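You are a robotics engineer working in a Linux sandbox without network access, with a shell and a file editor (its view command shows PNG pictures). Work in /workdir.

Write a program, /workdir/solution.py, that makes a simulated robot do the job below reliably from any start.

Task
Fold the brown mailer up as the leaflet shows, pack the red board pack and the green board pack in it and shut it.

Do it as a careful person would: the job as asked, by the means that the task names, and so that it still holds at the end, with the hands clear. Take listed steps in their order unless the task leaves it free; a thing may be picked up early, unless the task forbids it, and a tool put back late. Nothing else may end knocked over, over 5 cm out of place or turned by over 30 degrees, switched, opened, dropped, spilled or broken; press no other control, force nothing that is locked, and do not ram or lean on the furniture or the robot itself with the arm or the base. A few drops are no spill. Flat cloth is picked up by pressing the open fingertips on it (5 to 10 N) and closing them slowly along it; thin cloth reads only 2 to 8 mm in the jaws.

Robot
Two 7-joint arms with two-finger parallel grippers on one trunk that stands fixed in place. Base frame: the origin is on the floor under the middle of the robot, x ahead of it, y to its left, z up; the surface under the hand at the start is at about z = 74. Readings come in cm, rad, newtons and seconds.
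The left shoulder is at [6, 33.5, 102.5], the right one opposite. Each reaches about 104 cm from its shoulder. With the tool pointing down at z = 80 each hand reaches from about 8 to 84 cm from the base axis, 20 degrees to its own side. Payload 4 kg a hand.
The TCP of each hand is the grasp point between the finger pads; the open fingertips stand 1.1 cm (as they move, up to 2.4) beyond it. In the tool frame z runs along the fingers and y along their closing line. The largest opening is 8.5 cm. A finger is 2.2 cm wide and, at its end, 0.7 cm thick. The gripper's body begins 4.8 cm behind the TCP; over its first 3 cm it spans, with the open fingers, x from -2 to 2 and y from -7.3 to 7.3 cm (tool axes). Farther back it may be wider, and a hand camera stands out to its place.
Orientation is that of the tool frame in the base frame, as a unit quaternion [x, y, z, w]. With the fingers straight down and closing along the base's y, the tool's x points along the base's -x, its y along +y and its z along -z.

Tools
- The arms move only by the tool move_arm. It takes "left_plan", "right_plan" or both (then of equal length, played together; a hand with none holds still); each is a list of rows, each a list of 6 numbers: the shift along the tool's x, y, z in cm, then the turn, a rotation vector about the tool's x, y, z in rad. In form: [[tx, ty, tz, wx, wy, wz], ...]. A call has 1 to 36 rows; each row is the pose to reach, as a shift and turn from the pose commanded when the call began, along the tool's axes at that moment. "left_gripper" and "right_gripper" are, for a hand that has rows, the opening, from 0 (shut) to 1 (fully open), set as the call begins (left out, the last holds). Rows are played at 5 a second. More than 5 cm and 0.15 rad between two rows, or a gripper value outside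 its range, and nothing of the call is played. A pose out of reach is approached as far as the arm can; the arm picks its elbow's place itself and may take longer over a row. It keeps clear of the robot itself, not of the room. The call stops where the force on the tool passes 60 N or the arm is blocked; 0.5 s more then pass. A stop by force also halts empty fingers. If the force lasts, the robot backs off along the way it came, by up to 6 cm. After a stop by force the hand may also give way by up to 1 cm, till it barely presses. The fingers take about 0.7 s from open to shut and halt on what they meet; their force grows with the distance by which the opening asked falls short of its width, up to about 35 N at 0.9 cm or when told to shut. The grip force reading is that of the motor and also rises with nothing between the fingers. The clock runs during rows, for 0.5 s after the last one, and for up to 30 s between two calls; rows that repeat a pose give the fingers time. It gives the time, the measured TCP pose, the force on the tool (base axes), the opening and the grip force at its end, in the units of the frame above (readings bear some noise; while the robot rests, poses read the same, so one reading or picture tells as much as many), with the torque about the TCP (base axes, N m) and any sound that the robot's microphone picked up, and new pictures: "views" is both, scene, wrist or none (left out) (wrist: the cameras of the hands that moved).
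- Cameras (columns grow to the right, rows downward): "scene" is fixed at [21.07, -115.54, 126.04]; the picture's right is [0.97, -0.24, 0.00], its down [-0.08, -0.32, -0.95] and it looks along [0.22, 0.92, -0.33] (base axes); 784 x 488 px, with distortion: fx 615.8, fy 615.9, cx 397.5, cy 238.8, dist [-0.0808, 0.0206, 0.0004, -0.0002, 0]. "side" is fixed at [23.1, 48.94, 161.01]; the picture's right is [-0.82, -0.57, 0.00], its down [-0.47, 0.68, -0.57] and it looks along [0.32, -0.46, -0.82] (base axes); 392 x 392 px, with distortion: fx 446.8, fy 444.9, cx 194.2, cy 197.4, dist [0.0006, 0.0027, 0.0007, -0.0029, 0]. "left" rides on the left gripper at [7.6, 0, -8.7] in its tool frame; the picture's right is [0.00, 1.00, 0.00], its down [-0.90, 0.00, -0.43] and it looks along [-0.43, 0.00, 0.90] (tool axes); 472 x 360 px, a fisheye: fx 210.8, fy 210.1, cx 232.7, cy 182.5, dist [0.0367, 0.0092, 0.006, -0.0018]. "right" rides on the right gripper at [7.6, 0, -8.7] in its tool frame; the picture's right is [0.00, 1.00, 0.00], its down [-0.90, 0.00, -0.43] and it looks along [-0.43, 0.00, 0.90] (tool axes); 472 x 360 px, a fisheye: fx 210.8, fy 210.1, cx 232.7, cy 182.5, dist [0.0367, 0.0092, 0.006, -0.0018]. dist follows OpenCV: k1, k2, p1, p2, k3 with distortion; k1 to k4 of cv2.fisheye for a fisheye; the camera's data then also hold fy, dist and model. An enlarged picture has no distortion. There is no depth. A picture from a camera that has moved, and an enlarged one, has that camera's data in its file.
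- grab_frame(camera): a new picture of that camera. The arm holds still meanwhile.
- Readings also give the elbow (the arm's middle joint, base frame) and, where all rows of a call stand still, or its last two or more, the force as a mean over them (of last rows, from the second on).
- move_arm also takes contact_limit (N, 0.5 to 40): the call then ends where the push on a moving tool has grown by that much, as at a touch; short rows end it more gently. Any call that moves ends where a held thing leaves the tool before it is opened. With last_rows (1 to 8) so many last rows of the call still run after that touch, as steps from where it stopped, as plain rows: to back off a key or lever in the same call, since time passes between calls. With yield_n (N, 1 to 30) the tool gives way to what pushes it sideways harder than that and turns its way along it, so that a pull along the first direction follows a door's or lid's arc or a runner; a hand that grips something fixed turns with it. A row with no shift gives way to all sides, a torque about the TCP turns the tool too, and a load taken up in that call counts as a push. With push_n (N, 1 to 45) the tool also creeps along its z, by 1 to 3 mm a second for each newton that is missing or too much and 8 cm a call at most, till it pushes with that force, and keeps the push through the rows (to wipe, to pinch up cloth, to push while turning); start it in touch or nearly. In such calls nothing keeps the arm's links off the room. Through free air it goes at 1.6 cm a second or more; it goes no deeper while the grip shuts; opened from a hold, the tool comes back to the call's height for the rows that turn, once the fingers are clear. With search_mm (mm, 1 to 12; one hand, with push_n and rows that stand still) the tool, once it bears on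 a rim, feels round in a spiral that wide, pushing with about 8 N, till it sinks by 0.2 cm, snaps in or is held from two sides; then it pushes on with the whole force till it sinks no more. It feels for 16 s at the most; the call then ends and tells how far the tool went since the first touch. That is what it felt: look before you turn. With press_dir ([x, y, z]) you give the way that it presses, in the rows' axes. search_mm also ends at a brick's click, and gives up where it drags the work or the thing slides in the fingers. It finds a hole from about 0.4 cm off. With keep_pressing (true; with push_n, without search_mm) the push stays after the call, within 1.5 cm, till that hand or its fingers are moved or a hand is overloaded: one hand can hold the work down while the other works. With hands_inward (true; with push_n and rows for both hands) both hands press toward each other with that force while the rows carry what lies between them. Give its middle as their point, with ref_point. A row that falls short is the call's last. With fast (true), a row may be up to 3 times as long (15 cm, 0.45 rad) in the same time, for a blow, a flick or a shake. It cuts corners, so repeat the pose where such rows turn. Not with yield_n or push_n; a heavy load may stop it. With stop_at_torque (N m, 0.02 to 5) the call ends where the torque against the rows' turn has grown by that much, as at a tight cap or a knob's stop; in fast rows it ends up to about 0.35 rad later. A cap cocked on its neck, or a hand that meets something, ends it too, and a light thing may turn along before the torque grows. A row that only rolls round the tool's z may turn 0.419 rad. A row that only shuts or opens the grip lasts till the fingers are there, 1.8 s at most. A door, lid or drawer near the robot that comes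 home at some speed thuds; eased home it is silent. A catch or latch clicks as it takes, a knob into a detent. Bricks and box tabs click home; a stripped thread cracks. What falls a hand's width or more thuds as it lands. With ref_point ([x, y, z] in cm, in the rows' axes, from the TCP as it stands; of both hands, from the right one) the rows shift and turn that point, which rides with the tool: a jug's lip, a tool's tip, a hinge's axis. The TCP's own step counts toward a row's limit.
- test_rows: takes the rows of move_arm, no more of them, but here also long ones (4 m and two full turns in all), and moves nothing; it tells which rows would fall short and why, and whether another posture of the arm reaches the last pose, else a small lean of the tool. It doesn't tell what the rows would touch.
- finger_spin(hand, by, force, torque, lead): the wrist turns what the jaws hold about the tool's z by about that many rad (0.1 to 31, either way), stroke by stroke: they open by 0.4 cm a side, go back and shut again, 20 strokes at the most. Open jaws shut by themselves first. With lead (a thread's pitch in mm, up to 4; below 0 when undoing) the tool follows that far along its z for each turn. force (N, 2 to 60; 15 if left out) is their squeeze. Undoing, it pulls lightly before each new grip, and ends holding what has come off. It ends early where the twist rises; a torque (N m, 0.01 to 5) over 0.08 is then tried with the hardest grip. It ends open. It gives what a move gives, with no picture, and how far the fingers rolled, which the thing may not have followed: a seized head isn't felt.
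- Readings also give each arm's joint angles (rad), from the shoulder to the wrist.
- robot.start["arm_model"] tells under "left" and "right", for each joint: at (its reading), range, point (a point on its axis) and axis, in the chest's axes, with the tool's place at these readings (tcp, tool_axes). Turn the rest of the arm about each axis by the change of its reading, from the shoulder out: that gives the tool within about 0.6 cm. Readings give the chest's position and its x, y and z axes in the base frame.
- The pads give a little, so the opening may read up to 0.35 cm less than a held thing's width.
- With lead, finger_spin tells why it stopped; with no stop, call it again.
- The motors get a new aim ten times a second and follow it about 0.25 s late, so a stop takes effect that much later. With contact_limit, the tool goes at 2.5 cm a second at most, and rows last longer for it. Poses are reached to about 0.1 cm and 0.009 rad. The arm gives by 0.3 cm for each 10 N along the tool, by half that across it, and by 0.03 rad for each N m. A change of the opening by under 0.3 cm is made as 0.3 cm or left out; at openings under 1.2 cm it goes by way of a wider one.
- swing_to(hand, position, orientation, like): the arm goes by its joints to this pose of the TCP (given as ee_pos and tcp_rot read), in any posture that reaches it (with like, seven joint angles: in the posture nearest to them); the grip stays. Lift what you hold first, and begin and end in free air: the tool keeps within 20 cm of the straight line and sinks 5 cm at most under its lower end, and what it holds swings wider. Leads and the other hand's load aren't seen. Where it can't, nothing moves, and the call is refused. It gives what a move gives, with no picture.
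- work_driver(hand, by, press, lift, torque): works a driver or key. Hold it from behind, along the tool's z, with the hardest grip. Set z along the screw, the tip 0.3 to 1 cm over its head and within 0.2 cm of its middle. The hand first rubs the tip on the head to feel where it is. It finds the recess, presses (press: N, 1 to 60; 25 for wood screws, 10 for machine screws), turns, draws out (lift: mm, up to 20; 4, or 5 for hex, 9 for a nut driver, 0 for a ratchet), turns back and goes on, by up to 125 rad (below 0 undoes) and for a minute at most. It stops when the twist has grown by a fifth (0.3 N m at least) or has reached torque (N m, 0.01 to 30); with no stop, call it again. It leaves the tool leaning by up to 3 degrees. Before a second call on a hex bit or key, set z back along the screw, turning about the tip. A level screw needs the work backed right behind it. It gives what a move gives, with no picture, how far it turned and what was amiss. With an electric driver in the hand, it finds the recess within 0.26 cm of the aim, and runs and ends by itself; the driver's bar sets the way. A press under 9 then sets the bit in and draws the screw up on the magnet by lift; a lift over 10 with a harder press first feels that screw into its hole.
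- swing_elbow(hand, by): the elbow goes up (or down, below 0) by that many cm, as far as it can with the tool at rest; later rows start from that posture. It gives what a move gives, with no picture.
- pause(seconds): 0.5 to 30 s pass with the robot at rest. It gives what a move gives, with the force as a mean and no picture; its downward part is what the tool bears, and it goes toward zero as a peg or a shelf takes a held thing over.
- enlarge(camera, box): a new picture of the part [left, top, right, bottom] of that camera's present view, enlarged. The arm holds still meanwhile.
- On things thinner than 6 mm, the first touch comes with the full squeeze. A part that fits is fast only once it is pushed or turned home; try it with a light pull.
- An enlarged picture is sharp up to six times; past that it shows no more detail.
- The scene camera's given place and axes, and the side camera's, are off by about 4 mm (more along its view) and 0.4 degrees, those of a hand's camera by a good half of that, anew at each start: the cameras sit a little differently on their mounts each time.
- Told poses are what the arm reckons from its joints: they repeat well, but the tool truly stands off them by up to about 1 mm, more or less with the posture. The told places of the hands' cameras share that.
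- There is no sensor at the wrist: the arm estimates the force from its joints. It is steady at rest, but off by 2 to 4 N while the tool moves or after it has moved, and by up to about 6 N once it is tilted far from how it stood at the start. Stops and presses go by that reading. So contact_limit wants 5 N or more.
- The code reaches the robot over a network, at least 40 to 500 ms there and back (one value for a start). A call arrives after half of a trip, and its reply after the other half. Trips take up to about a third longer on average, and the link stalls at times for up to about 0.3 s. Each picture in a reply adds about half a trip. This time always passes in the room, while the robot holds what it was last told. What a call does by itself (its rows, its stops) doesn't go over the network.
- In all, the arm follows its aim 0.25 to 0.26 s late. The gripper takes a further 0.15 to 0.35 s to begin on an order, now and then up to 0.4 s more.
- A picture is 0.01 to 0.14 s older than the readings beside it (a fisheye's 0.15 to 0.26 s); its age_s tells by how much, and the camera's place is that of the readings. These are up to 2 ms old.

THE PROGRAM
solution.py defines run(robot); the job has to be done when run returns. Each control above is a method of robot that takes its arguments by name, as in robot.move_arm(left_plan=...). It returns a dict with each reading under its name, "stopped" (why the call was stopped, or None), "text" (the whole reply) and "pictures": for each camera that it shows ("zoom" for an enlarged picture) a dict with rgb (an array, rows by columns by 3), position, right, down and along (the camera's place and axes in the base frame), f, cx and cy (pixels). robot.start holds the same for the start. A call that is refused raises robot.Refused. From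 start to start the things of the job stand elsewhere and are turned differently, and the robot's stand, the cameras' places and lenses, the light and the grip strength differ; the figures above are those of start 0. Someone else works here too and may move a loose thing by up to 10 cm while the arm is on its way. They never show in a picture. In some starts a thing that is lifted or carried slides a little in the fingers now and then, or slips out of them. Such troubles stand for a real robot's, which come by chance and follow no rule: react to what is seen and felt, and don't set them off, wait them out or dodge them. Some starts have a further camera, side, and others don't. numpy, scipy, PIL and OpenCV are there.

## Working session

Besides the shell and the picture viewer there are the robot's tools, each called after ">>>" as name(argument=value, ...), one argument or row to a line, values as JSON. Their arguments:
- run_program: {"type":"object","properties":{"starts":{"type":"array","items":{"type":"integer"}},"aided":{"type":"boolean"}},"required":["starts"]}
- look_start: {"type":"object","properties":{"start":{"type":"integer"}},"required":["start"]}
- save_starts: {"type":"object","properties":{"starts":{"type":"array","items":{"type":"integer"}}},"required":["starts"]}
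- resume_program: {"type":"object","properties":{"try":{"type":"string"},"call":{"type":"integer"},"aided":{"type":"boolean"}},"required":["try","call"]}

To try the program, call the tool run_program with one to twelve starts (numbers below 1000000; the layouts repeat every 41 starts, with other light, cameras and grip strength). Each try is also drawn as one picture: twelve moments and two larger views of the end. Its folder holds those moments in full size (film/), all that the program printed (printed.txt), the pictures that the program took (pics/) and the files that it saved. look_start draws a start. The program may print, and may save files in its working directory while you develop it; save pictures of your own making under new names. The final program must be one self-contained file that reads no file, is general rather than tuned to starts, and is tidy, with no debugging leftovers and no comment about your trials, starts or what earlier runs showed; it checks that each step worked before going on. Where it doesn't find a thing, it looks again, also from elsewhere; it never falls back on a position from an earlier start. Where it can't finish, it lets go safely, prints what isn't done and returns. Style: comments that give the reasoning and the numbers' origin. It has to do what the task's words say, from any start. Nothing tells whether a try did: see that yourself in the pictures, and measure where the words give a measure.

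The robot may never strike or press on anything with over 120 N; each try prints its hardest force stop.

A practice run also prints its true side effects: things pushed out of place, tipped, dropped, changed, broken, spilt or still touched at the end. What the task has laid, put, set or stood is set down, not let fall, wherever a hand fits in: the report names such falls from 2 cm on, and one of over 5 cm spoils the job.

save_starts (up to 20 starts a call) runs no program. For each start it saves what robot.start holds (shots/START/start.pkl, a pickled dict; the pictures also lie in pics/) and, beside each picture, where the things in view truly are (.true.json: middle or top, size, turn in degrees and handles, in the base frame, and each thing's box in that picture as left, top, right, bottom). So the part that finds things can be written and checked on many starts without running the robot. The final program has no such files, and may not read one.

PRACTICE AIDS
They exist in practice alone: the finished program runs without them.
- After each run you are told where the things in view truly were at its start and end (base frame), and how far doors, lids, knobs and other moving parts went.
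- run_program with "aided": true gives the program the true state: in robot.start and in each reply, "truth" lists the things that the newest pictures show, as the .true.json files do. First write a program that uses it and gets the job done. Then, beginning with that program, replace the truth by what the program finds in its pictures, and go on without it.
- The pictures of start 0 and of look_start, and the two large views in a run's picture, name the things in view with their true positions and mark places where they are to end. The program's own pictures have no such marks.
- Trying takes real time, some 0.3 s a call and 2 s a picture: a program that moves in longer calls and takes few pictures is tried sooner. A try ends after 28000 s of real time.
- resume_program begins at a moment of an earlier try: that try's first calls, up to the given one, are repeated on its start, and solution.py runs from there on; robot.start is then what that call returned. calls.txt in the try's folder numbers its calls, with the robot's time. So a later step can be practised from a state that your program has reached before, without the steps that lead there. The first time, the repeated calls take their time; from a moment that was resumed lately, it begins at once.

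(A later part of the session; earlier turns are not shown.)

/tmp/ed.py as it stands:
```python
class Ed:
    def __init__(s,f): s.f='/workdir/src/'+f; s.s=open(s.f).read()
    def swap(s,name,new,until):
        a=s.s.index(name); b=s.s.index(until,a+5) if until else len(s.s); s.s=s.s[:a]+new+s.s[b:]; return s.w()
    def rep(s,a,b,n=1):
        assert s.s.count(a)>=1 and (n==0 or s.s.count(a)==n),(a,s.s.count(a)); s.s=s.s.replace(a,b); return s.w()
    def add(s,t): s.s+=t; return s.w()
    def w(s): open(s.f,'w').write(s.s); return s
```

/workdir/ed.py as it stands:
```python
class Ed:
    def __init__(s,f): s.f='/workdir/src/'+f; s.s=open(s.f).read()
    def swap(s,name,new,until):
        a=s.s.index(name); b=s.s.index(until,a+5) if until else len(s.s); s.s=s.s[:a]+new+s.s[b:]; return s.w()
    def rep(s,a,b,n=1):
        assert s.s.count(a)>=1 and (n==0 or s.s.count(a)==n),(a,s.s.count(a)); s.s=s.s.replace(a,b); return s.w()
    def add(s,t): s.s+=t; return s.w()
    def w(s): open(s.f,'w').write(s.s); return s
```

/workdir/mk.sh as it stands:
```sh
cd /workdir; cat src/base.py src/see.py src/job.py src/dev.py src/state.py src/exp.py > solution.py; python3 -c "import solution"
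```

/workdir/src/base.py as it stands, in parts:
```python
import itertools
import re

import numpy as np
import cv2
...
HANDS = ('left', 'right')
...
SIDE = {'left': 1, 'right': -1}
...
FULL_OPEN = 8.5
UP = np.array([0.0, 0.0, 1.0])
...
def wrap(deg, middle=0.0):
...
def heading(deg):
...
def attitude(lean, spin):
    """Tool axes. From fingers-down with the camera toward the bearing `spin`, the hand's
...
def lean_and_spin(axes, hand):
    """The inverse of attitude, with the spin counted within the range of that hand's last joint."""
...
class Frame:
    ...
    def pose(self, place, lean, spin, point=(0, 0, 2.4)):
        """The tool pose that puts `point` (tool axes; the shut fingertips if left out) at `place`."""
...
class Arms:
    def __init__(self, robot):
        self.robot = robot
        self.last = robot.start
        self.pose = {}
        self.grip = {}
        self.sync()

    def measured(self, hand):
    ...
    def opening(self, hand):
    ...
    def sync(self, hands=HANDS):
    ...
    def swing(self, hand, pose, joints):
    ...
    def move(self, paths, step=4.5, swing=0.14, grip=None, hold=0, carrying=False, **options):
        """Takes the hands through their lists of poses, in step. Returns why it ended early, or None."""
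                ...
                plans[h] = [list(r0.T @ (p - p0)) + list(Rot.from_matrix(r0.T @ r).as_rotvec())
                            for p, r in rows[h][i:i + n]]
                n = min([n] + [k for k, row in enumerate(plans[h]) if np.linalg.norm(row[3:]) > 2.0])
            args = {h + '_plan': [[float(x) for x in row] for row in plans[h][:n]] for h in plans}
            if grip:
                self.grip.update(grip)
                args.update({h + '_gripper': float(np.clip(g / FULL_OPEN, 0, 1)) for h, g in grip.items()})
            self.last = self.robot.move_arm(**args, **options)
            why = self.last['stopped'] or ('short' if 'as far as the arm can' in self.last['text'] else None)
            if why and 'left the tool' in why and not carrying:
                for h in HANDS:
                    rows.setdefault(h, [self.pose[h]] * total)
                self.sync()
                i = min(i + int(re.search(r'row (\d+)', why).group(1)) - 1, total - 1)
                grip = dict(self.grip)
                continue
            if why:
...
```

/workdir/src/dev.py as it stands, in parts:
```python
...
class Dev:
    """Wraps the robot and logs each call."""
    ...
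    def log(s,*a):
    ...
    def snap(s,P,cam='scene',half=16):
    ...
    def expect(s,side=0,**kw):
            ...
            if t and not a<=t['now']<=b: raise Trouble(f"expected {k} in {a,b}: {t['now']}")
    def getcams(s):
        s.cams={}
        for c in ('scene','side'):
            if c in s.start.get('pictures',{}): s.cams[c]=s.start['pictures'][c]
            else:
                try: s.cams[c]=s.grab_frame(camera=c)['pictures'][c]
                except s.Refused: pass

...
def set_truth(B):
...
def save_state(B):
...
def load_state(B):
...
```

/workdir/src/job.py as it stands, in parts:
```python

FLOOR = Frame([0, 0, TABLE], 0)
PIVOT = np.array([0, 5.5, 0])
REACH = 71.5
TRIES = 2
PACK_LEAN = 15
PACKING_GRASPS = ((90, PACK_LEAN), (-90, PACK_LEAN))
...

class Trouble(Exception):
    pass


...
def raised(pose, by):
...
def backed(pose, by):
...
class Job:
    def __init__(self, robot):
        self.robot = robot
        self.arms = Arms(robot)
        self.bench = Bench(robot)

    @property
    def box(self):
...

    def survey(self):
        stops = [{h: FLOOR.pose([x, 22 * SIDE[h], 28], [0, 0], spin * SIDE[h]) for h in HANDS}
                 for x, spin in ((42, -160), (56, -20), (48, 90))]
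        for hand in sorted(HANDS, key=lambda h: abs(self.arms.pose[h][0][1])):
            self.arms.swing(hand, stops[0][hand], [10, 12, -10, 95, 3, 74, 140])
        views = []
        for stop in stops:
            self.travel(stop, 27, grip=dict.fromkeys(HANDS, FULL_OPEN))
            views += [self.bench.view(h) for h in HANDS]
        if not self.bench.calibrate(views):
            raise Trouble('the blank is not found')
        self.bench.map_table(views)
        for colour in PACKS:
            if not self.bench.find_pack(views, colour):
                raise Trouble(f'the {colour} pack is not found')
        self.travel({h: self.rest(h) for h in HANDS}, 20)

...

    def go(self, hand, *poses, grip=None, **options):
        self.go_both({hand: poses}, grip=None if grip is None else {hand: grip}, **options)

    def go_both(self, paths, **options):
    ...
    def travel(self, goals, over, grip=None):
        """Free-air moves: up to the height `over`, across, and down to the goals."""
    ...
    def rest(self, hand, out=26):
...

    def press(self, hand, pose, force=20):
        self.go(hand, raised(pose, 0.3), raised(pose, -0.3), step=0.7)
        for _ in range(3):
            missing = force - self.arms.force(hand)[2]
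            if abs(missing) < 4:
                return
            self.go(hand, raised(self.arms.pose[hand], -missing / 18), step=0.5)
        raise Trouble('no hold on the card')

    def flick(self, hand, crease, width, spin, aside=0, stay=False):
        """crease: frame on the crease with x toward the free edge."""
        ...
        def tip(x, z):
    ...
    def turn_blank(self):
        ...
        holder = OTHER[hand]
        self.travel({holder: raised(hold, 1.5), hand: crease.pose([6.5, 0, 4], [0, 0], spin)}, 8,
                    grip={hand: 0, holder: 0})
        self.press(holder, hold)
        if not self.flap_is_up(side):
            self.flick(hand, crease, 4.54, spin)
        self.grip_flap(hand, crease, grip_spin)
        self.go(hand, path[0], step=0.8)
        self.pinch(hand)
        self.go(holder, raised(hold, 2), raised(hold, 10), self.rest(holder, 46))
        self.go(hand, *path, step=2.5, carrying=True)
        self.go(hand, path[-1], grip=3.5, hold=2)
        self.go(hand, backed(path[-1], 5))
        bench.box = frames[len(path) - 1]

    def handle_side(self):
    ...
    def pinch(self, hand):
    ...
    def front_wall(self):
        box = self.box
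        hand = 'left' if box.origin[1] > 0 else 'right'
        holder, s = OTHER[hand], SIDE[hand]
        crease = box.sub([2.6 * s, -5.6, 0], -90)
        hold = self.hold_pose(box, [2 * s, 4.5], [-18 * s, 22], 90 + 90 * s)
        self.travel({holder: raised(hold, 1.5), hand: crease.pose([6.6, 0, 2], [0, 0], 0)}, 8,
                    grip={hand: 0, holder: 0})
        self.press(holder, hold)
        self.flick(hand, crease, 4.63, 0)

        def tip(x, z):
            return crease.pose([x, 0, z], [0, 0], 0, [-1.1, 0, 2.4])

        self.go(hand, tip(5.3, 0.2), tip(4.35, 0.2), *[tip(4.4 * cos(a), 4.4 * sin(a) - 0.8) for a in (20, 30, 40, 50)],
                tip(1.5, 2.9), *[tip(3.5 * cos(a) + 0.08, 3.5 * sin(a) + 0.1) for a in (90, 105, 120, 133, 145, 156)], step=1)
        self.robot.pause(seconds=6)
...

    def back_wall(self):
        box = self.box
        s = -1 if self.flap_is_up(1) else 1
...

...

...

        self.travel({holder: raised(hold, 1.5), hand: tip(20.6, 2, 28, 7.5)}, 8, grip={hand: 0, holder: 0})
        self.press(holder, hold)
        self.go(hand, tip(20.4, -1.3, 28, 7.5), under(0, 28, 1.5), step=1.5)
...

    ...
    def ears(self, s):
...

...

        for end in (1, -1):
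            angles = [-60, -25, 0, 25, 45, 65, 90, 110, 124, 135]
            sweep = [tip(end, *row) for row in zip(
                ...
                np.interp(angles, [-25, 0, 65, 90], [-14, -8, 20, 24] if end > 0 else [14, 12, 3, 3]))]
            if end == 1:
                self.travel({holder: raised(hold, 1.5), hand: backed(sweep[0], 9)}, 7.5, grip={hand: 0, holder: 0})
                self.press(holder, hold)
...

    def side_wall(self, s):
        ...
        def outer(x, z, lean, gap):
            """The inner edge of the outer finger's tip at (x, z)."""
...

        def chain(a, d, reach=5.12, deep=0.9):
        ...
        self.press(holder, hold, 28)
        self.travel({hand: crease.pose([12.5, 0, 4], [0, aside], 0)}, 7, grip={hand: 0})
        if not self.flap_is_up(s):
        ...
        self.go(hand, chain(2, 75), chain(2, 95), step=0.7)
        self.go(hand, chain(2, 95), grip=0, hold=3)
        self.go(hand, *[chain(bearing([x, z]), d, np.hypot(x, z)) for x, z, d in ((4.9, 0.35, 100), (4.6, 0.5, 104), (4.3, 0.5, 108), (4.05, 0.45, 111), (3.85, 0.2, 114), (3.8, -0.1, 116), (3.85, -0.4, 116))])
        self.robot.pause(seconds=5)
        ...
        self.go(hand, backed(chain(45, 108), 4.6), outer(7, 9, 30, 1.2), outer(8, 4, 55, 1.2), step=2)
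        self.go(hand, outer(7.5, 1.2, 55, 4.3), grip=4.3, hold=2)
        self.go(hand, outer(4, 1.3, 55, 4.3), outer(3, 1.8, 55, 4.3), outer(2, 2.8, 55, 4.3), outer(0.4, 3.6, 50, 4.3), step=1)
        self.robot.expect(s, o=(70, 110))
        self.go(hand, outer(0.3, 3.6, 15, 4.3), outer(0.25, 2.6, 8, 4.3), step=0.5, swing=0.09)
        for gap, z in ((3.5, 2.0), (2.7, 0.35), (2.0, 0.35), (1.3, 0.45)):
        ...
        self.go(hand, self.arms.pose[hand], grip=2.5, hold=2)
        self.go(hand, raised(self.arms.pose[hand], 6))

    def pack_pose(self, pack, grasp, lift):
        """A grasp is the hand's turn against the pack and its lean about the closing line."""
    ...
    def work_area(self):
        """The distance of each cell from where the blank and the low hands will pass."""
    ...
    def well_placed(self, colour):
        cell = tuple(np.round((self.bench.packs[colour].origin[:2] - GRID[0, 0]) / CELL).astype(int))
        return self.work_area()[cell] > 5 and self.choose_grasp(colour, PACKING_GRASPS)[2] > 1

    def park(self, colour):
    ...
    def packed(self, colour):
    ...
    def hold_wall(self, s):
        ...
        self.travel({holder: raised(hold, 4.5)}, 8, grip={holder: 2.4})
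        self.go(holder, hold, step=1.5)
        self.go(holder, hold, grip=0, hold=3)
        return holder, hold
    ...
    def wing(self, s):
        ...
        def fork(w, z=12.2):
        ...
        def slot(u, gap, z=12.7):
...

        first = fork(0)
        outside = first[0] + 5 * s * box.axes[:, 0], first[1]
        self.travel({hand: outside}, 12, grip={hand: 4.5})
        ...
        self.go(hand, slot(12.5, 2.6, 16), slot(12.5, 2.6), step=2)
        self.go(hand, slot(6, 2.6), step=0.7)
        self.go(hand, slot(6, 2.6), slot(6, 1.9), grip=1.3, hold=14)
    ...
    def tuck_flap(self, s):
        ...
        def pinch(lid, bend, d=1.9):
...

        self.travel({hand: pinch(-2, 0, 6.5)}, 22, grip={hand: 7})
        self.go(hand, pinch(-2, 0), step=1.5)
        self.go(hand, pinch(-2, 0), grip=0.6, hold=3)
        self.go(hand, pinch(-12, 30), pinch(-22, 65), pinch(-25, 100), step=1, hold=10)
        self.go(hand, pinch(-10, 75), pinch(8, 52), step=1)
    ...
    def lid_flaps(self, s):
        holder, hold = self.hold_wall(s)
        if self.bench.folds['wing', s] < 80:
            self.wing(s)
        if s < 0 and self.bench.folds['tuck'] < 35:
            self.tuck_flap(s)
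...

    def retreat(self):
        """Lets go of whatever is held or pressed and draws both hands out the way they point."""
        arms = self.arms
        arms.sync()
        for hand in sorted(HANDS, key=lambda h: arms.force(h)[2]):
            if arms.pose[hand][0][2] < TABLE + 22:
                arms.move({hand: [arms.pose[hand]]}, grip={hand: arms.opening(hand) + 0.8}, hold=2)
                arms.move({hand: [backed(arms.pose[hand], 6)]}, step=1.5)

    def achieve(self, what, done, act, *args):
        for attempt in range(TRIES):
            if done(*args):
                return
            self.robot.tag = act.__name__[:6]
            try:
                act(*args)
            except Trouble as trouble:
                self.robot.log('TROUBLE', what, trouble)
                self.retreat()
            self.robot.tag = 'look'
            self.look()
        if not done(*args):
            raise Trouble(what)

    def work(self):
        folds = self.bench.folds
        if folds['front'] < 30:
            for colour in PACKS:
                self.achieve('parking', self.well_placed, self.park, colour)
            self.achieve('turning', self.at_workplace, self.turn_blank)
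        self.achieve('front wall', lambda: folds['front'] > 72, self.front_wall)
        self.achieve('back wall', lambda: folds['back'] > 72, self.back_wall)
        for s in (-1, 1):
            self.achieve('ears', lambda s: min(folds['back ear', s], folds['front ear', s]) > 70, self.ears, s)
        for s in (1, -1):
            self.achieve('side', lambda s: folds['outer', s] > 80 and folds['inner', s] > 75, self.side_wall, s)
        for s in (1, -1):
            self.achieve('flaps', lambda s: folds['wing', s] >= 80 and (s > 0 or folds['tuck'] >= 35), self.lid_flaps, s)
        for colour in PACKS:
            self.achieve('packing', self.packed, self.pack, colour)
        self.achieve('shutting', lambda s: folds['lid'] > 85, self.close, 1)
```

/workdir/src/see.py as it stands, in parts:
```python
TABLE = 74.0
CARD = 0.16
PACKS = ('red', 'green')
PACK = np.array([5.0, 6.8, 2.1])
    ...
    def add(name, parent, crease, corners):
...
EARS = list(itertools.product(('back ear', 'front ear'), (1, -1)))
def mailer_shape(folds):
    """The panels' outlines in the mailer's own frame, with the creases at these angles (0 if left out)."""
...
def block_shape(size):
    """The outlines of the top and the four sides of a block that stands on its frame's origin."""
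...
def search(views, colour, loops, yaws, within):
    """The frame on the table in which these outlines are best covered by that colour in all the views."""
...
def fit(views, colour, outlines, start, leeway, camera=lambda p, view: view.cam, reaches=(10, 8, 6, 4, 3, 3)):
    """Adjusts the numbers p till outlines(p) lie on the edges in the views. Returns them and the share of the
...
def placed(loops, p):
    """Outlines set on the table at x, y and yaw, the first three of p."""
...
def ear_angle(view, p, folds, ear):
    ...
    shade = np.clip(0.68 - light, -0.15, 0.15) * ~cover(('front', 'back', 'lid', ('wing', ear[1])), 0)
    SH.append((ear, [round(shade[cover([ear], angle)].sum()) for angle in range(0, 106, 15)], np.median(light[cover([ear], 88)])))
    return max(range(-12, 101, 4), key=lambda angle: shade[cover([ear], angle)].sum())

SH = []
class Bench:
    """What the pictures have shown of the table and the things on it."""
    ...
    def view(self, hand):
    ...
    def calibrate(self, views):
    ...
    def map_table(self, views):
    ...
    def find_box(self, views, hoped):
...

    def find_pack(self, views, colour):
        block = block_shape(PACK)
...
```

```bash
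cd /workdir && python3 - <<'E'
from ed import Ed
e=Ed('see.py')
e.swap("    SH.append(","","    return max(range(-12").rep("SH = []\n","")
e.swap("    def find_pack(self, views, colour):",'''    def box_has_moved(self, view):
        shape, was = mailer_shape(self.folds), [*self.box.origin[:2], self.box.yaw]
        p, quality = fit([view], 'card', lambda p: placed(shape, p), was, [1, 1, 3], reaches=(12, 8, 5, 4))
        self.robot.log('confirm', (p - was).round(2).tolist(), round(quality, 2))
        return False

    def find_pack(self, views, colour, unless_within=0.0):
        block = block_shape(PACK)
        rough = search(views, colour, block, range(0, 180, 15), ndimage.binary_dilation(self.free, iterations=6))
        p, quality = max((fit(views, colour, lambda p: placed(block, p), [*rough.origin[:2], rough.yaw + off], [2, 2, 15])
                          for off in (0, 45, 90, 135)), key=lambda found: found[1])
        self.robot.log('pack', colour, p.round(2).tolist(), round(quality, 2))
        was = self.packs.get(colour, FLOOR)
        if quality > 0.55 and np.linalg.norm(p[:2] - was.origin[:2]) >= unless_within:
            self.packs[colour] = Frame([p[0], p[1], TABLE], wrap(2 * p[2], 2 * was.yaw) / 2)
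        return quality > 0.55
''',None)
e.rep("CARD = 0.16\n","FLOOR = Frame([0, 0, TABLE], 0)\nCARD = 0.16\n")
e=Ed('base.py')
e.rep("        self.grip = {}\n","        self.grip = {}\n        self.clicks = 0\n")
e.rep("            why = self.last['stopped'] or","            self.clicks += self.last['text'].count('click')\n            why = self.last['stopped'] or")
e=Ed('job.py')
e.rep("FLOOR = Frame([0, 0, TABLE], 0)\n","")
e.swap("    def survey(self):",'''    def view_from(self, poses):
        self.travel(poses, 22, grip=dict.fromkeys(HANDS, FULL_OPEN))
        return [self.bench.view(hand) for hand in HANDS]

    def survey(self):
        for hand in sorted(HANDS, key=lambda h: abs(self.arms.pose[h][0][1])):
            self.arms.swing(hand, LOOKOUTS[0][hand], [10, 12, -10, 95, 3, 74, 140])
        for attempt in range(TRIES):
            views = [view for poses in LOOKOUTS for view in self.view_from(poses)]
            if self.bench.calibrate(views):
                self.bench.map_table(views)
                if all(self.bench.find_pack(views, colour) for colour in PACKS):
                    return self.travel({h: self.rest(h) for h in HANDS}, 20)
        raise Trouble('the blank or a pack is not found')

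    def look(self, hoped, wanted):
        bench = self.bench
        x, y = min(self.box.origin[0] + 5, 60), self.box.origin[1] / 2
        self.go_both({h: [raised(now, max(0, TABLE + 11 - now[0][2])),
                          FLOOR.pose([np.clip(now[0][0], 32, 60), y + 23 * SIDE[h], 22], [0, 0], 30 * SIDE[h])]
                      for h, now in self.arms.pose.items()})
        views = self.view_from({h: FLOOR.pose([x, y + 8.6 * s, 23], 15 * heading(55 * s), 55 * s) for h, s in SIDE.items()})
        missing = [] if bench.find_box(views, hoped) else ['mailer']
        missing += [c for c in PACKS if not bench.find_pack(views, c, 0 if c == wanted else 2) and c == wanted]
        for poses in LOOKOUTS[::-1]:
            if missing:
                views += self.view_from(poses)
                missing = [thing for thing in missing
                           if not (bench.find_pack(views, thing) if thing in PACKS else bench.find_box(views, hoped))]
        self.robot.check(bench)
        self.travel({h: self.rest(h) for h in HANDS}, 20)
        if missing:
            raise Trouble('not found again: ' + ', '.join(missing))

    def confirm(self, hand):
        if self.bench.box_has_moved(self.bench.view(hand)):
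            raise Trouble('the mailer is not where it was')

''',"    def go(self")
e.rep("class Trouble(","""LOOKOUTS = [{hand: FLOOR.pose([x, 22 * s, 28], [0, 0], spin * s) for hand, s in SIDE.items()}
            for x, spin in ((42, -160), (56, -20), (48, 90))]


class Trouble(""")
e.rep("""    def press(self, hand, pose, force=20):
""","""    def press(self, hand, pose, force=20):
        self.confirm(hand)
""")
e.rep("        self.go(holder, hold, step=1.5)\n        self.go(holder, hold, grip=0, hold=3)","        self.confirm(holder)\n        self.go(holder, hold, step=1.5)\n        self.go(holder, hold, grip=0, hold=3)")
e.rep("        self.flick(hand, crease, 4.63, 0)\n","        if self.bench.folds['front'] < 20:\n            self.flick(hand, crease, 4.63, 0)\n")
e.rep("        self.travel({holder: raised(hold, 1.5), hand: tip(20.6, 2, 28, 7.5)}, 8, grip={hand: 0, holder: 0})\n",
      "        self.go(hand, tip(20.6, 10, 28, 20), grip=0)\n        self.travel({holder: raised(hold, 1.5), hand: tip(20.6, 2, 28, 7.5)}, 8, grip={holder: 0})\n")
e.rep("        for end in (1, -1):\n            angles","        ends = [end for end, ear in ((1, 'back ear'), (-1, 'front ear')) if self.bench.folds[ear, s] < 90 - SLACK]\n        for end in ends:\n            angles").rep("            if end == 1:\n","            if end == ends[0]:\n")
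a=e.s.index("        self.travel({hand: crease.pose([12.5, 0, 4]"); b=e.s.index("        self.go(hand, outer(7.5, 1.2, 55, 4.3)")
body=e.s[a:b].replace("        self.go(hand, chain(2, 95), grip=0, hold=3)\n","        self.pinch(hand)\n")
body=''.join('    '+l+'\n' for l in body.splitlines())
e.s=e.s[:a]+"        if self.bench.folds['top', s] < 45:\n"+body+"        else:\n            self.travel({hand: outer(8, 4, 55, 1.2)}, 9, grip={hand: 1.2})\n"+e.s[b:]
e.rep("        self.robot.expect(s, o=(70, 110))\n","")
e.rep("        self.go(hand, raised(self.arms.pose[hand], 6))\n","        self.go(hand, raised(self.arms.pose[hand], 6))\n        self.robot.log('CLICKS', self.arms.clicks)\n")
e.swap("        first = fork(0)\n",'''        now = self.bench.folds['wing', s]
        if now < 45:
            first = fork(now)
            self.travel({hand: (first[0] + 5 * np.append(heading(box.yaw + 90 - (90 + now) * s), 0), first[1])}, 12, grip={hand: 4.5})
            self.go(hand, first, step=1.5)
            self.go(hand, first, grip=0.6, hold=2)
            self.go(hand, *[fork(w) for w in range(15, 121, 15) if w > now], hold=6)
            self.go(hand, fork(100), fork(80), fork(62))
            self.go(hand, fork(62), grip=2.6, hold=1)
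            self.go(hand, fork(62, 16), step=2)
        self.travel({hand: slot(12.5, 2.6)}, 16, grip={hand: 2.6})
''',"        self.go(hand, slot(6, 2.6), step=0.7)")
e.swap("        self.travel({hand: pinch(-2, 0, 6.5)}",'''        now = self.bench.folds['tuck']
        self.travel({hand: pinch(-2, now, 6.5)}, 22, grip={hand: 7})
        self.go(hand, pinch(-2, now), step=1.5)
        self.go(hand, pinch(-2, now), grip=0.6, hold=3)
''',"        self.go(hand, pinch(-12, 30)")
e.rep("if self.bench.folds['wing', s] < 80:","if self.bench.folds['wing', s] < 90 - SLACK:").rep("self.bench.folds['tuck'] < 35:","self.bench.folds['tuck'] < 48 - SLACK:")
e.rep("TRIES = 2\n","TRIES = 3\nSLACK = 13\n")
e.swap("    def retreat(self):",'''    def retreat(self):
        """Lets go of whatever is held or pressed and draws both hands out the way they point."""
        arms = self.arms
        arms.sync()
        for hand in sorted(HANDS, key=lambda h: h == self.holder):
            if arms.pose[hand][0][2] < TABLE + 22:
                arms.move({hand: [arms.pose[hand]]}, grip={hand: arms.opening(hand) + 0.8}, hold=2)
                arms.move({hand: [backed(arms.pose[hand], 5)]}, step=1.5)
                p, axes = arms.pose[hand]
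                arms.move({hand: [(p + 5 * UP, attitude([0, 0], lean_and_spin(axes, hand)[2]))]}, step=1.5)

    def achieve(self, what, act, done, hoped=(), wanted=None):
        for attempt in range(TRIES):
            if done():
                return
            self.robot.tag = what.replace(' ', '')[:7]
            try:
                act()
            except (Trouble, self.robot.Refused) as trouble:
                self.robot.log('TROUBLE', what, trouble)
                self.robot.snap(self.box.origin + 3 * UP, half=22)
                self.retreat()
            self.robot.tag = 'look'
            self.look(dict(hoped), wanted)
        if not done():
            raise Trouble(what)

    def make_room(self):
        for colour in PACKS:
            self.achieve('parking', partial(self.park, colour), partial(self.well_placed, colour), wanted=colour)

    def fold(self, what, act, angles, clicks=0):
        self.make_room()
        clicks += self.arms.clicks
        self.achieve(what, act, hoped=angles, done=lambda: self.arms.clicks >= clicks and all(
            self.bench.folds[crease] >= angle - SLACK for crease, angle in angles.items()))

    def work(self):
        self.make_room()
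        if self.bench.folds['front'] < 30:
            self.achieve('turning', self.turn_blank, self.at_workplace, {('inner', self.handle_side()): 32})
        self.fold('front wall', self.front_wall, {'front': 87})
        self.fold('back wall', self.back_wall, {'back': 87})
        for s in (-1, 1):
            self.fold('ears', partial(self.ears, s), {('back ear', s): 90, ('front ear', s): 90})
        for s in (1, -1):
            self.fold('side wall', partial(self.side_wall, s), {(part, s): 90 for part in ('outer', 'top', 'inner')},
                      2 * (self.bench.folds['outer', s] < 80))
        self.fold('wing', partial(self.lid_flaps, 1), {('wing', 1): 90})
        self.fold('wing', partial(self.lid_flaps, -1), {('wing', -1): 90, 'tuck': 48})
        for colour in PACKS:
            self.make_room()
            self.achieve('packing', partial(self.pack, colour), partial(self.packed, colour), wanted=colour)
        self.achieve('shutting', partial(self.close, 1), lambda: self.bench.folds['lid'] > 85, {'lid': 90, 'tuck': 90})
''',None)
e.rep("        return self.work_area()[cell] > 5 and","        return self.packed(colour) or self.work_area()[cell] > 4.6 and").rep("PACKING_GRASPS)[2] > 1\n","PACKING_GRASPS)[2] > 0.3\n")
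e.rep("        self.bench = Bench(robot)\n","        self.bench = Bench(robot)\n        self.holder = None\n")
e.rep("    def confirm(self, hand):\n","    def confirm(self, hand):\n        self.holder = hand\n")
Ed('base.py').rep("import re\n","import re\nfrom functools import partial\n")
Ed('dev.py').rep("    def getcams(s):",'''    def check(s,B):
        save_state(B)
        if not s.truth: return s.log('SEEN',f'q{B.quality:.2f}',B.box.origin[:2].round(2),round(B.box.yaw,1),' '.join(f'{nm(k)}{v:.0f}' for k,v in B.folds.items() if abs(v)>4))
        T=Bench(s); set_truth(T)
        s.log('SEEN',s.n,f'q{B.quality:.2f}',(B.box.origin-T.box.origin)[:2].round(2).tolist(),round(wrap(B.box.yaw-T.box.yaw),1),' '.join(f'{nm(k)}{B.folds[k]:.0f}/{v:.0f}' for k,v in T.folds.items() if abs(v-B.folds[k])>(16 if k in EARS else 5)),
              *[f'{c}{d:.1f}' for c in T.packs if (d:=np.linalg.norm(B.packs[c].origin-T.packs[c].origin))>0.5])
    def getcams(s):''').add('''def nm(k): return k if isinstance(k,str) else k[0].replace(' ','')+('+' if k[1]>0 else '-')+':'
''')
E
cat > src/exp.py <<'E'
def run(robot):
    robot=Dev(robot); robot.getcams()
    J=Job(robot); B=J.bench
    try:
        if robot.start['time_s']<1: J.survey()
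        else: load_state(B); J.look({},None)
        J.work()
        robot.log('DONE',robot.last['time_s'])
    except Trouble as e: robot.log('TROUBLE end',e)
    robot.snap(J.box.origin+3*UP,half=22)
E
cat > sm <<'E'
#!/bin/bash
# sm RUN [pattern]: summary lines of each start of a run
for d in /workdir/runs/$(printf %03d $1)_*; do echo "== $d" | sed 's|/workdir/runs/||'; grep -E "^(${2:-TROUBLE|DONE})" $d/log.txt | cut -c1-200 | sed 's/, /,/g' | tr '\n' ';'; echo; tail -3 $d/printed.txt; done
E
chmod +x sm; sh mk.sh
```

```text
(no output)
```

>>> run_program(
  starts=[18,2,6,14],
  aided=true,
)

```text
start 18: the program ran to its end; ended at 226 s after 115 calls; force stops 0; side effects: none; picture: runs/041_start18/film.png
truly, at the start (base frame, cm): brown mailer middle [48.7, -4.5, 74.1], turned 59.0 degrees; red board pack middle [44.8, 27.5, 75.0], turned -95.0 degrees; brown mailer inside top [48.4, -4.2, 74.2], turned 59.0 degrees; green board pack middle [53.4, -22.8, 75.0], turned 98.0 degrees; brown mailer left front ear middle [49.8, -17.9, 74.1], turned to -0.0 degrees (shut 90.0, open 0.0); brown mailer left outer wall middle [43.0, -14.1, 74.1], turned to -0.0 degrees (shut 90.0, open 0.0); brown mailer left wall top middle [41.7, -16.3, 74.1], turned to 0.0 degrees (shut 90.0, open 0.0); brown mailer left inner wall middle [40.4, -18.5, 74.1], turned to 0.0 degrees (shut 90.0, open 0.0); brown mailer front wall middle [55.5, -8.5, 74.1], turned to 0.0 degrees (shut 90.0, open 0.0); brown mailer right inner wall middle [57.1, 9.6, 74.1], turned to 0.0 degrees (shut 90.0, open 0.0); brown mailer right back ear middle [47.7, 9.0, 74.1], turned to 0.0 degrees (shut 90.0, open 0.0); brown mailer right wall top middle [55.8, 7.4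, 74.1], turned to 0.0 degrees (shut 90.0, open 0.0); brown mailer right outer wall middle [54.5, 5.2, 74.1], turned to -0.0 degrees (shut 90.0, open 0.0); brown mailer left back ear middle [36.4, -9.9, 74.1], turned to 0.0 degrees (shut 90.0, open 0.0); brown mailer right lid wing middle [39.9, 12.1, 74.1], turned to 0.0 degrees (shut 90.0, open 0.0); leaflet middle [76.0, 6.5, 87.3], turned -84.0 degrees
truly, at the end (base frame, cm): brown mailer middle [46.0, 1.0, 74.1], turned 91.0 degrees; red board pack middle [44.6, 33.5, 75.0], turned -94.0 degrees; brown mailer inside top [45.6, 1.0, 74.2], turned 91.0 degrees; green board pack middle [56.6, -23.6, 75.0], turned 97.0 degrees; brown mailer left inner wall middle [46.2, -14.9, 75.4], turned to 31.8 degrees (shut 90.0, open 0.0); brown mailer right inner wall middle [45.9, 17.3, 74.1], turned to 0.1 degrees (shut 90.0, open 0.0); brown mailer right front ear middle [52.1, 12.0, 76.3], turned to -12.1 degrees (shut 90.0, open 0.0); brown mailer right wall top middle [45.9, 14.8, 74.1], turned to 0.1 degrees (shut 90.0, open 0.0); brown mailer left front ear middle [52.3, -9.9, 76.3], turned to -12.1 degrees (shut 90.0, open 0.0); brown mailer left wall top middle [46.2, -12.8, 74.1], turned to 1.3 degrees (shut 90.0, open 0.0); brown mailer right outer wall middle [45.9, 12.2, 74.1], turned to 0.0 degrees (shut 90.0, open 0.0); brown mailer left outer wall middle [46.1, -10.2, 74.1], turned to 0.2 degrees (shut 90.0, open 0.0); brown mailer right back ear middle [38.1, 11.9, 74.1], turned to 0.3 degrees (shut 90.0, open 0.0); brown mailer left back ear middle [38.3, -10.1, 74.1], turned to 0.2 degrees (shut 90.0, open 0.0); brown mailer front wall middle [51.7, 1.0, 76.4], turned to 87.7 degrees (shut 90.0, open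 0.0); brown mailer right lid wing middle [29.9, 10.6, 74.1], turned to 0.2 degrees (shut 90.0, open 0.0)
truly, parts that move: brown mailer left front ear turns from 90 (shut) to 0 (open) degrees: -0 at the start, -27.7 to 0.2 on the way, -12.1 at the end; brown mailer left outer wall turns from 90 (shut) to 0 (open) degrees: -0 at the start, -0 to 1.1 on the way, 0.2 at the end; brown mailer left wall top turns from 90 (shut) to 0 (open) degrees: 0 at the start, 0 to 14.3 on the way, 1.3 at the end; brown mailer left inner wall turns from 90 (shut) to 0 (open) degrees: 0 at the start, 0 to 59.6 on the way, 31.8 at the end; brown mailer front wall turns from 90 (shut) to 0 (open) degrees: 0 at the start, 0 to 149.6 on the way, 87.7 at the end; brown mailer right inner wall turns from 90 (shut) to 0 (open) degrees: 0 at the start, 0 to 0.1 on the way, 0.1 at the end; brown mailer right back ear turns from 90 (shut) to 0 (open) degrees: 0 at the start, 0 to 0.3 on the way, 0.3 at the end; brown mailer right wall top turns from 90 (shut) to 0 (open) degrees: 0 at the start, 0 to 0.1 on the way, 0.1 at the end

start 2: the program ran to its end; ended at 158 s after 86 calls; force stops 0; side effects: none; picture: runs/041_start2/film.png
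truly, at the start (base frame, cm): brown mailer middle [44.7, 13.1, 74.1], turned 21.0 degrees; red board pack middle [55.1, 44.5, 75.0], turned -110.0 degrees; brown mailer inside top [44.5, 13.4, 74.2], turned 21.0 degrees; green board pack middle [52.7, -15.8, 75.0], turned 47.0 degrees; brown mailer left front ear middle [37.2, 1.9, 74.1], turned to -0.0 degrees (shut 90.0, open 0.0); brown mailer left outer wall middle [34.2, 9.1, 74.1], turned to -0.0 degrees (shut 90.0, open 0.0); brown mailer left wall top middle [31.8, 8.2, 74.1], turned to 0.0 degrees (shut 90.0, open 0.0); brown mailer left inner wall middle [29.4, 7.3, 74.1], turned to 0.0 degrees (shut 90.0, open 0.0); brown mailer front wall middle [47.5, 5.7, 74.1], turned to 0.0 degrees (shut 90.0, open 0.0); brown mailer left back ear middle [31.6, 16.4, 74.1], turned to 0.0 degrees (shut 90.0, open 0.0); brown mailer right lid wing middle [48.1, 31.5, 74.1], turned to 0.0 degrees (shut 90.0, open 0.0); brown mailer tuck flap middle [36.5, 34.9, 74.1], turned to -0.0 degrees (shut 90.0, open 0.0); brown mailer lid middle [39.1, 27.8, 74.1], turned to -0.0 degrees (shut 90.0, open 0.0); brown mailer back wall middle [41.9, 20.5, 74.1], turned to -0.0 degrees (shut 90.0, open 0.0); brown mailer right front ear middle [57.8, 9.7, 74.1], turned to -0.0 degrees (shut 90.0, open 0.0); brown mailer right back ear middle [52.2, 24.2, 74.1], turned to 0.0 degrees (shut 90.0, open 0.0)
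truly, at the end (base frame, cm): brown mailer middle [44.7, 13.0, 74.1], turned 21.0 degrees; red board pack middle [55.1, 44.5, 75.0], turned -110.0 degrees; brown mailer inside top [44.6, 13.4, 74.2], turned 21.0 degrees; green board pack middle [60.6, -22.1, 75.0], turned 48.0 degrees; brown mailer right back ear middle [52.2, 24.2, 74.1], turned to -0.0 degrees (shut 90.0, open 0.0); brown mailer right lid wing middle [48.1, 31.5, 74.1], turned to -0.0 degrees (shut 90.0, open 0.0); brown mailer back wall middle [41.9, 20.5, 74.1], turned to 0.0 degrees (shut 90.0, open 0.0); brown mailer right outer wall middle [55.2, 17.0, 74.1], turned to 0.0 degrees (shut 90.0, open 0.0); brown mailer lid middle [39.1, 27.8, 74.1], turned to -0.0 degrees (shut 90.0, open 0.0); brown mailer right wall top middle [57.6, 17.9, 74.1], turned to -0.0 degrees (shut 90.0, open 0.0); brown mailer right inner wall middle [60.0, 18.8, 74.1], turned to -0.0 degrees (shut 90.0, open 0.0); brown mailer tuck flap middle [36.5, 34.9, 74.1], turned to 0.0 degrees (shut 90.0, open 0.0); brown mailer right front ear middle [57.8, 9.7, 74.1], turned to -0.0 degrees (shut 90.0, open 0.0); brown mailer left lid wing middle [29.9, 24.6, 74.1], turned to 0.1 degrees (shut 90.0, open 0.0); brown mailer front wall middle [47.5, 5.6, 74.1], turned to 0.0 degrees (shut 90.0, open 0.0); brown mailer left back ear middle [31.7, 16.4, 74.1], turned to 0.1 degrees (shut 90.0, open 0.0)
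truly, parts that move: brown mailer left front ear turns from 90 (shut) to 0 (open) degrees: -0 at the start, -0 to 0.1 on the way, 0.1 at the end; brown mailer left outer wall turns from 90 (shut) to 0 (open) degrees: -0 at the start, -0 to 0.1 on the way, 0 at the end; brown mailer left wall top turns from 90 (shut) to 0 (open) degrees: 0 at the start, 0 to 15.9 on the way, 2.2 at the end; brown mailer left inner wall turns from 90 (shut) to 0 (open) degrees: 0 at the start, -0.3 to 44.4 on the way, 17.6 at the end; brown mailer front wall turns from 90 (shut) to 0 (open) degrees: 0 at the start, 0 to 0 on the way, 0 at the end; brown mailer left back ear turns from 90 (shut) to 0 (open) degrees: 0 at the start, 0 to 0.1 on the way, 0.1 at the end; brown mailer right lid wing turns from 90 (shut) to 0 (open) degrees: 0 at the start, 0 to 0 on the way, -0 at the end; brown mailer tuck flap turns from 90 (shut) to 0 (open) degrees: -0 at the start, -0 to -0 on the way, 0 at the end

start 6: the program ran to its end; ended at 119 s after 69 calls; force stops 0; side effects: none; picture: runs/041_start6/film.png
truly, at the start (base frame, cm): brown mailer middle [58.7, 3.6, 74.1], turned -169.0 degrees; red board pack middle [64.1, 26.3, 75.0], turned -66.0 degrees; brown mailer inside top [58.8, 3.2, 74.2], turned -169.0 degrees; green board pack middle [66.8, -28.7, 75.0], turned -40.0 degrees; brown mailer right lid wing middle [52.2, -14.0, 74.1], turned to 0.0 degrees (shut 90.0, open 0.0); brown mailer front wall middle [57.2, 11.3, 74.1], turned to 0.0 degrees (shut 90.0, open 0.0); brown mailer right front ear middle [46.4, 9.1, 74.1], turned to -0.0 degrees (shut 90.0, open 0.0); brown mailer tuck flap middle [63.1, -19.3, 74.1], turned to -0.0 degrees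 (shut 90.0, open 0.0); brown mailer lid middle [61.7, -11.9, 74.1], turned to -0.0 degrees (shut 90.0, open 0.0); brown mailer right back ear middle [49.4, -6.2, 74.1], turned to 0.0 degrees (shut 90.0, open 0.0); brown mailer right outer wall middle [47.7, 1.4, 74.1], turned to -0.0 degrees (shut 90.0, open 0.0); brown mailer left front ear middle [68.0, 13.3, 74.1], turned to -0.0 degrees (shut 90.0, open 0.0); brown mailer right wall top middle [45.2, 0.9, 74.1], turned to -0.0 degrees (shut 90.0, open 0.0); brown mailer right inner wall middle [42.7, 0.5, 74.1], turned to -0.0 degrees (shut 90.0, open 0.0); brown mailer back wall middle [60.2, -4.2, 74.1], turned to -0.0 degrees (shut 90.0, open 0.0); brown mailer left outer wall middle [69.7, 5.7, 74.1], turned to -0.0 degrees (shut 90.0, open 0.0)
truly, at the end (base frame, cm): brown mailer middle [58.7, 3.6, 74.1], turned -169.0 degrees; red board pack middle [64.1, 26.3, 75.0], turned -66.0 degrees; brown mailer inside top [58.8, 3.2, 74.2], turned -169.0 degrees; green board pack middle [66.8, -28.7, 75.0], turned -40.0 degrees; brown mailer right lid wing middle [52.3, -14.0, 74.1], turned to 0.0 degrees (shut 90.0, open 0.0); brown mailer tuck flap middle [63.2, -19.3, 74.1], turned to -0.0 degrees (shut 90.0, open 0.0); brown mailer front wall middle [57.2, 11.4, 74.1], turned to 0.0 degrees (shut 90.0, open 0.0); brown mailer right front ear middle [46.4, 9.1, 74.1], turned to 0.1 degrees (shut 90.0, open 0.0); brown mailer lid middle [61.8, -11.9, 74.1], turned to -0.0 degrees (shut 90.0, open 0.0); brown mailer right back ear middle [49.4, -6.2, 74.1], turned to 0.1 degrees (shut 90.0, open 0.0); brown mailer left front ear middle [68.1, 13.4, 74.1], turned to -0.0 degrees (shut 90.0, open 0.0); brown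 mailer back wall middle [60.3, -4.2, 74.1], turned to 0.0 degrees (shut 90.0, open 0.0); brown mailer right outer wall middle [47.8, 1.5, 74.1], turned to 0.0 degrees (shut 90.0, open 0.0); brown mailer right wall top middle [45.2, 1.0, 74.1], turned to 0.2 degrees (shut 90.0, open 0.0); brown mailer right inner wall middle [42.8, 0.5, 74.8], turned to 18.1 degrees (shut 90.0, open 0.0); brown mailer left lid wing middle [71.3, -10.3, 74.1], turned to -0.0 degrees (shut 90.0, open 0.0)
truly, parts that move: brown mailer right lid wing turns from 90 (shut) to 0 (open) degrees: 0 at the start, 0 to 0 on the way, 0 at the end; brown mailer front wall turns from 90 (shut) to 0 (open) degrees: 0 at the start, 0 to 0 on the way, 0 at the end; brown mailer right front ear turns from 90 (shut) to 0 (open) degrees: -0 at the start, -0 to 0.1 on the way, 0.1 at the end; brown mailer tuck flap turns from 90 (shut) to 0 (open) degrees: -0 at the start, -0 to -0 on the way, -0 at the end; brown mailer lid turns from 90 (shut) to 0 (open) degrees: -0 at the start, -0 to -0 on the way, -0 at the end; brown mailer right back ear turns from 90 (shut) to 0 (open) degrees: 0 at the start, 0 to 0.1 on the way, 0.1 at the end; brown mailer right outer wall turns from 90 (shut) to 0 (open) degrees: -0 at the start, -0 to 0.1 on the way, 0 at the end; brown mailer left front ear turns from 90 (shut) to 0 (open) degrees: -0 at the start, -0 to -0 on the way, -0 at the end

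start 14: the program ran to its end; ended at 233 s after 119 calls; force stops 0; side effects: none; picture: runs/041_start14/film.png
truly, at the start (base frame, cm): brown mailer middle [68.2, 10.6, 74.1], turned 47.0 degrees; red board pack middle [76.2, 30.7, 75.0], turned 69.0 degrees; brown mailer inside top [67.9, 10.9, 74.2], turned 47.0 degrees; green board pack middle [61.7, -17.2, 75.0], turned 125.0 degrees; brown mailer tuck flap middle [51.2, 26.6, 74.1], turned to -0.0 degrees (shut 90.0, open 0.0); brown mailer left inner wall middle [57.1, -1.2, 74.1], turned to 0.0 degrees (shut 90.0, open 0.0); brown mailer left wall top middle [58.8, 0.6, 74.1], turned to 0.0 degrees (shut 90.0, open 0.0); brown mailer lid middle [56.7, 21.5, 74.1], turned to -0.0 degrees (shut 90.0, open 0.0); brown mailer left outer wall middle [60.6, 2.5, 74.1], turned to -0.0 degrees (shut 90.0, open 0.0); brown mailer left front ear middle [66.4, -2.7, 74.1], turned to -0.0 degrees (shut 90.0, open 0.0); brown mailer left lid wing middle [49.9, 14.6, 74.1], turned to 0.0 degrees (shut 90.0, open 0.0); brown mailer right lid wing middle [63.2, 28.7, 74.1], turned to 0.0 degrees (shut 90.0, open 0.0); brown mailer left back ear middle [55.0, 8.0, 74.1], turned to 0.0 degrees (shut 90.0, open 0.0); brown mailer back wall middle [62.4, 16.1, 74.1], turned to -0.0 degrees (shut 90.0, open 0.0); brown mailer right back ear middle [70.1, 24.0, 74.1], turned to 0.0 degrees (shut 90.0, open 0.0); brown mailer front wall middle [74.0, 5.2, 74.1], turned to 0.0 degrees (shut 90.0, open 0.0)
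truly, at the end (base frame, cm): brown mailer middle [50.0, 1.5, 74.1], turned 91.0 degrees; red board pack middle [66.2, 38.5, 75.0], turned 70.0 degrees; brown mailer inside top [49.6, 1.5, 74.2], turned 91.0 degrees; green board pack middle [64.1, -19.0, 75.0], turned 124.0 degrees; brown mailer right inner wall middle [49.6, 17.8, 74.1], turned to 0.0 degrees (shut 90.0, open 0.0); brown mailer left inner wall middle [50.3, -14.5, 75.4], turned to 31.8 degrees (shut 90.0, open 0.0); brown mailer right wall top middle [49.7, 15.3, 74.1], turned to 0.0 degrees (shut 90.0, open 0.0); brown mailer right front ear middle [55.9, 12.6, 76.3], turned to -11.9 degrees (shut 90.0, open 0.0); brown mailer right outer wall middle [49.7, 12.7, 74.1], turned to 0.0 degrees (shut 90.0, open 0.0); brown mailer left wall top middle [50.3, -12.3, 74.1], turned to 1.3 degrees (shut 90.0, open 0.0); brown mailer left front ear middle [56.4, -9.3, 76.3], turned to -11.9 degrees (shut 90.0, open 0.0); brown mailer right back ear middle [41.9, 12.3, 74.1], turned to 0.3 degrees (shut 90.0, open 0.0); brown mailer left outer wall middle [50.2, -9.7, 74.1], turned to 0.2 degrees (shut 90.0, open 0.0); brown mailer left back ear middle [42.4, -9.7, 74.1], turned to 0.2 degrees (shut 90.0, open 0.0); brown mailer right lid wing middle [33.7, 10.8, 74.1], turned to 0.1 degrees (shut 90.0, open 0.0); brown mailer front wall middle [55.7, 1.6, 76.4], turned to 87.5 degrees (shut 90.0, open 0.0)
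truly, parts that move: brown mailer tuck flap turns from 90 (shut) to 0 (open) degrees: -0 at the start, -0 to -0 on the way, 0 at the end; brown mailer left inner wall turns from 90 (shut) to 0 (open) degrees: 0 at the start, 0 to 58.6 on the way, 31.8 at the end; brown mailer left wall top turns from 90 (shut) to 0 (open) degrees: 0 at the start, 0 to 13.7 on the way, 1.3 at the end; brown mailer lid turns from 90 (shut) to 0 (open) degrees: -0 at the start, -0.2 to -0 on the way, -0.2 at the end; brown mailer left outer wall turns from 90 (shut) to 0 (open) degrees: -0 at the start, -0 to 0.9 on the way, 0.2 at the end; brown mailer left front ear turns from 90 (shut) to 0 (open) degrees: -0 at the start, -27.7 to 0.2 on the way, -11.9 at the end; brown mailer left lid wing turns from 90 (shut) to 0 (open) degrees: 0 at the start, 0 to 0.1 on the way, 0.1 at the end; brown mailer right lid wing turns from 90 (shut) to 0 (open) degrees: 0 at the start, 0 to 0.1 on the way, 0.1 at the end
```

```bash
cd /workdir; ./sm 41 'TROUBLE|DONE|SEEN|CLICKS'; ./sm 41 confirm | sed 's/confirm //g'
```

```text
== 041_start14
SEEN 26 q0.99 [-0.12,0.15] 0.4  red0.6;SEEN 43 q0.98 [-0.12,0.14] 0.4  red0.6;SEEN 69 q0.97 [-0.12,0.04] 0.5  red0.6;SEEN 87 q0.89 [-0.21,0.06] 0.8 front82/88 red0.6;TROUBLE back wall short;SEEN 97 q0.94 [-0.23,0.05] 0.7 front82/88 red0.6;TROUBLE back wall short;SEEN 107 q0.96 [-0.23,0.06] 0.6 front82/88 red0.6;TROUBLE back wall short;SEEN 117 q0.94 [-0.22,0.05] 0.7 front82/88 red0.6;TROUBLE end back wall;
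== 041_start18
SEEN 26 q0.99 [-0.06,-0.02] -0.1 ;SEEN 40 q0.99 [-0.05,-0.01] -0.1 ;SEEN 65 q0.98 [-0.04,0.0] -0.0 front6/0 tuck15/-0;SEEN 83 q0.93 [-0.1,-0.03] -0.2 tuck15/-0;TROUBLE back wall short;SEEN 93 q0.97 [-0.11,-0.02] -0.2 front82/88 tuck14/-0;TROUBLE back wall short;SEEN 103 q0.97 [-0.09,-0.02] -0.1 front82/88 tuck14/-0;TROUBLE back wall short;SEEN 113 q0.97 [-0.09,-0.02] -0.1 front82/88 tuck14/-0;TROUBLE end back wall;
== 041_start2
SEEN 26 q0.98 [-0.08,-0.11] 0.1 wing+:13/0;TROUBLE turning short;SEEN 50 q0.98 [-0.08,-0.09] 0.1 wing+:12/-0 inner-:28/18;TROUBLE turning short;SEEN 67 q0.98 [-0.11,-0.11] 0.1 wing+:11/-0 inner-:29/18;TROUBLE turning short;SEEN 84 q0.98 [-0.12,-0.1] 0.1 wing+:10/-0 inner-:30/18;TROUBLE end turning;
== 041_start6
TROUBLE turning short;SEEN 25 q0.99 [-0.12,0.02] 0.2 ;TROUBLE turning short;SEEN 49 q0.99 [-0.12,0.04] 0.3 ;TROUBLE turning short;SEEN 67 q0.98 [-0.11,0.07] 0.3 ;TROUBLE end turning;
== 041_start14
[0.0,-0.34,-0.98] 0.97;[0.58,0.21,0.39] 0.85;
== 041_start18
[-0.0,-0.19,-0.36] 0.97;[-0.82,-0.09,-0.84] 0.7;
== 041_start2
[-0.03,0.01,-0.25] 0.85;[-0.09,0.07,-0.09] 0.92;[-0.06,0.15,0.05] 0.94;
== 041_start6
[0.05,-0.14,-0.44] 0.85;[0.0,-0.07,-0.51] 0.72;
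```

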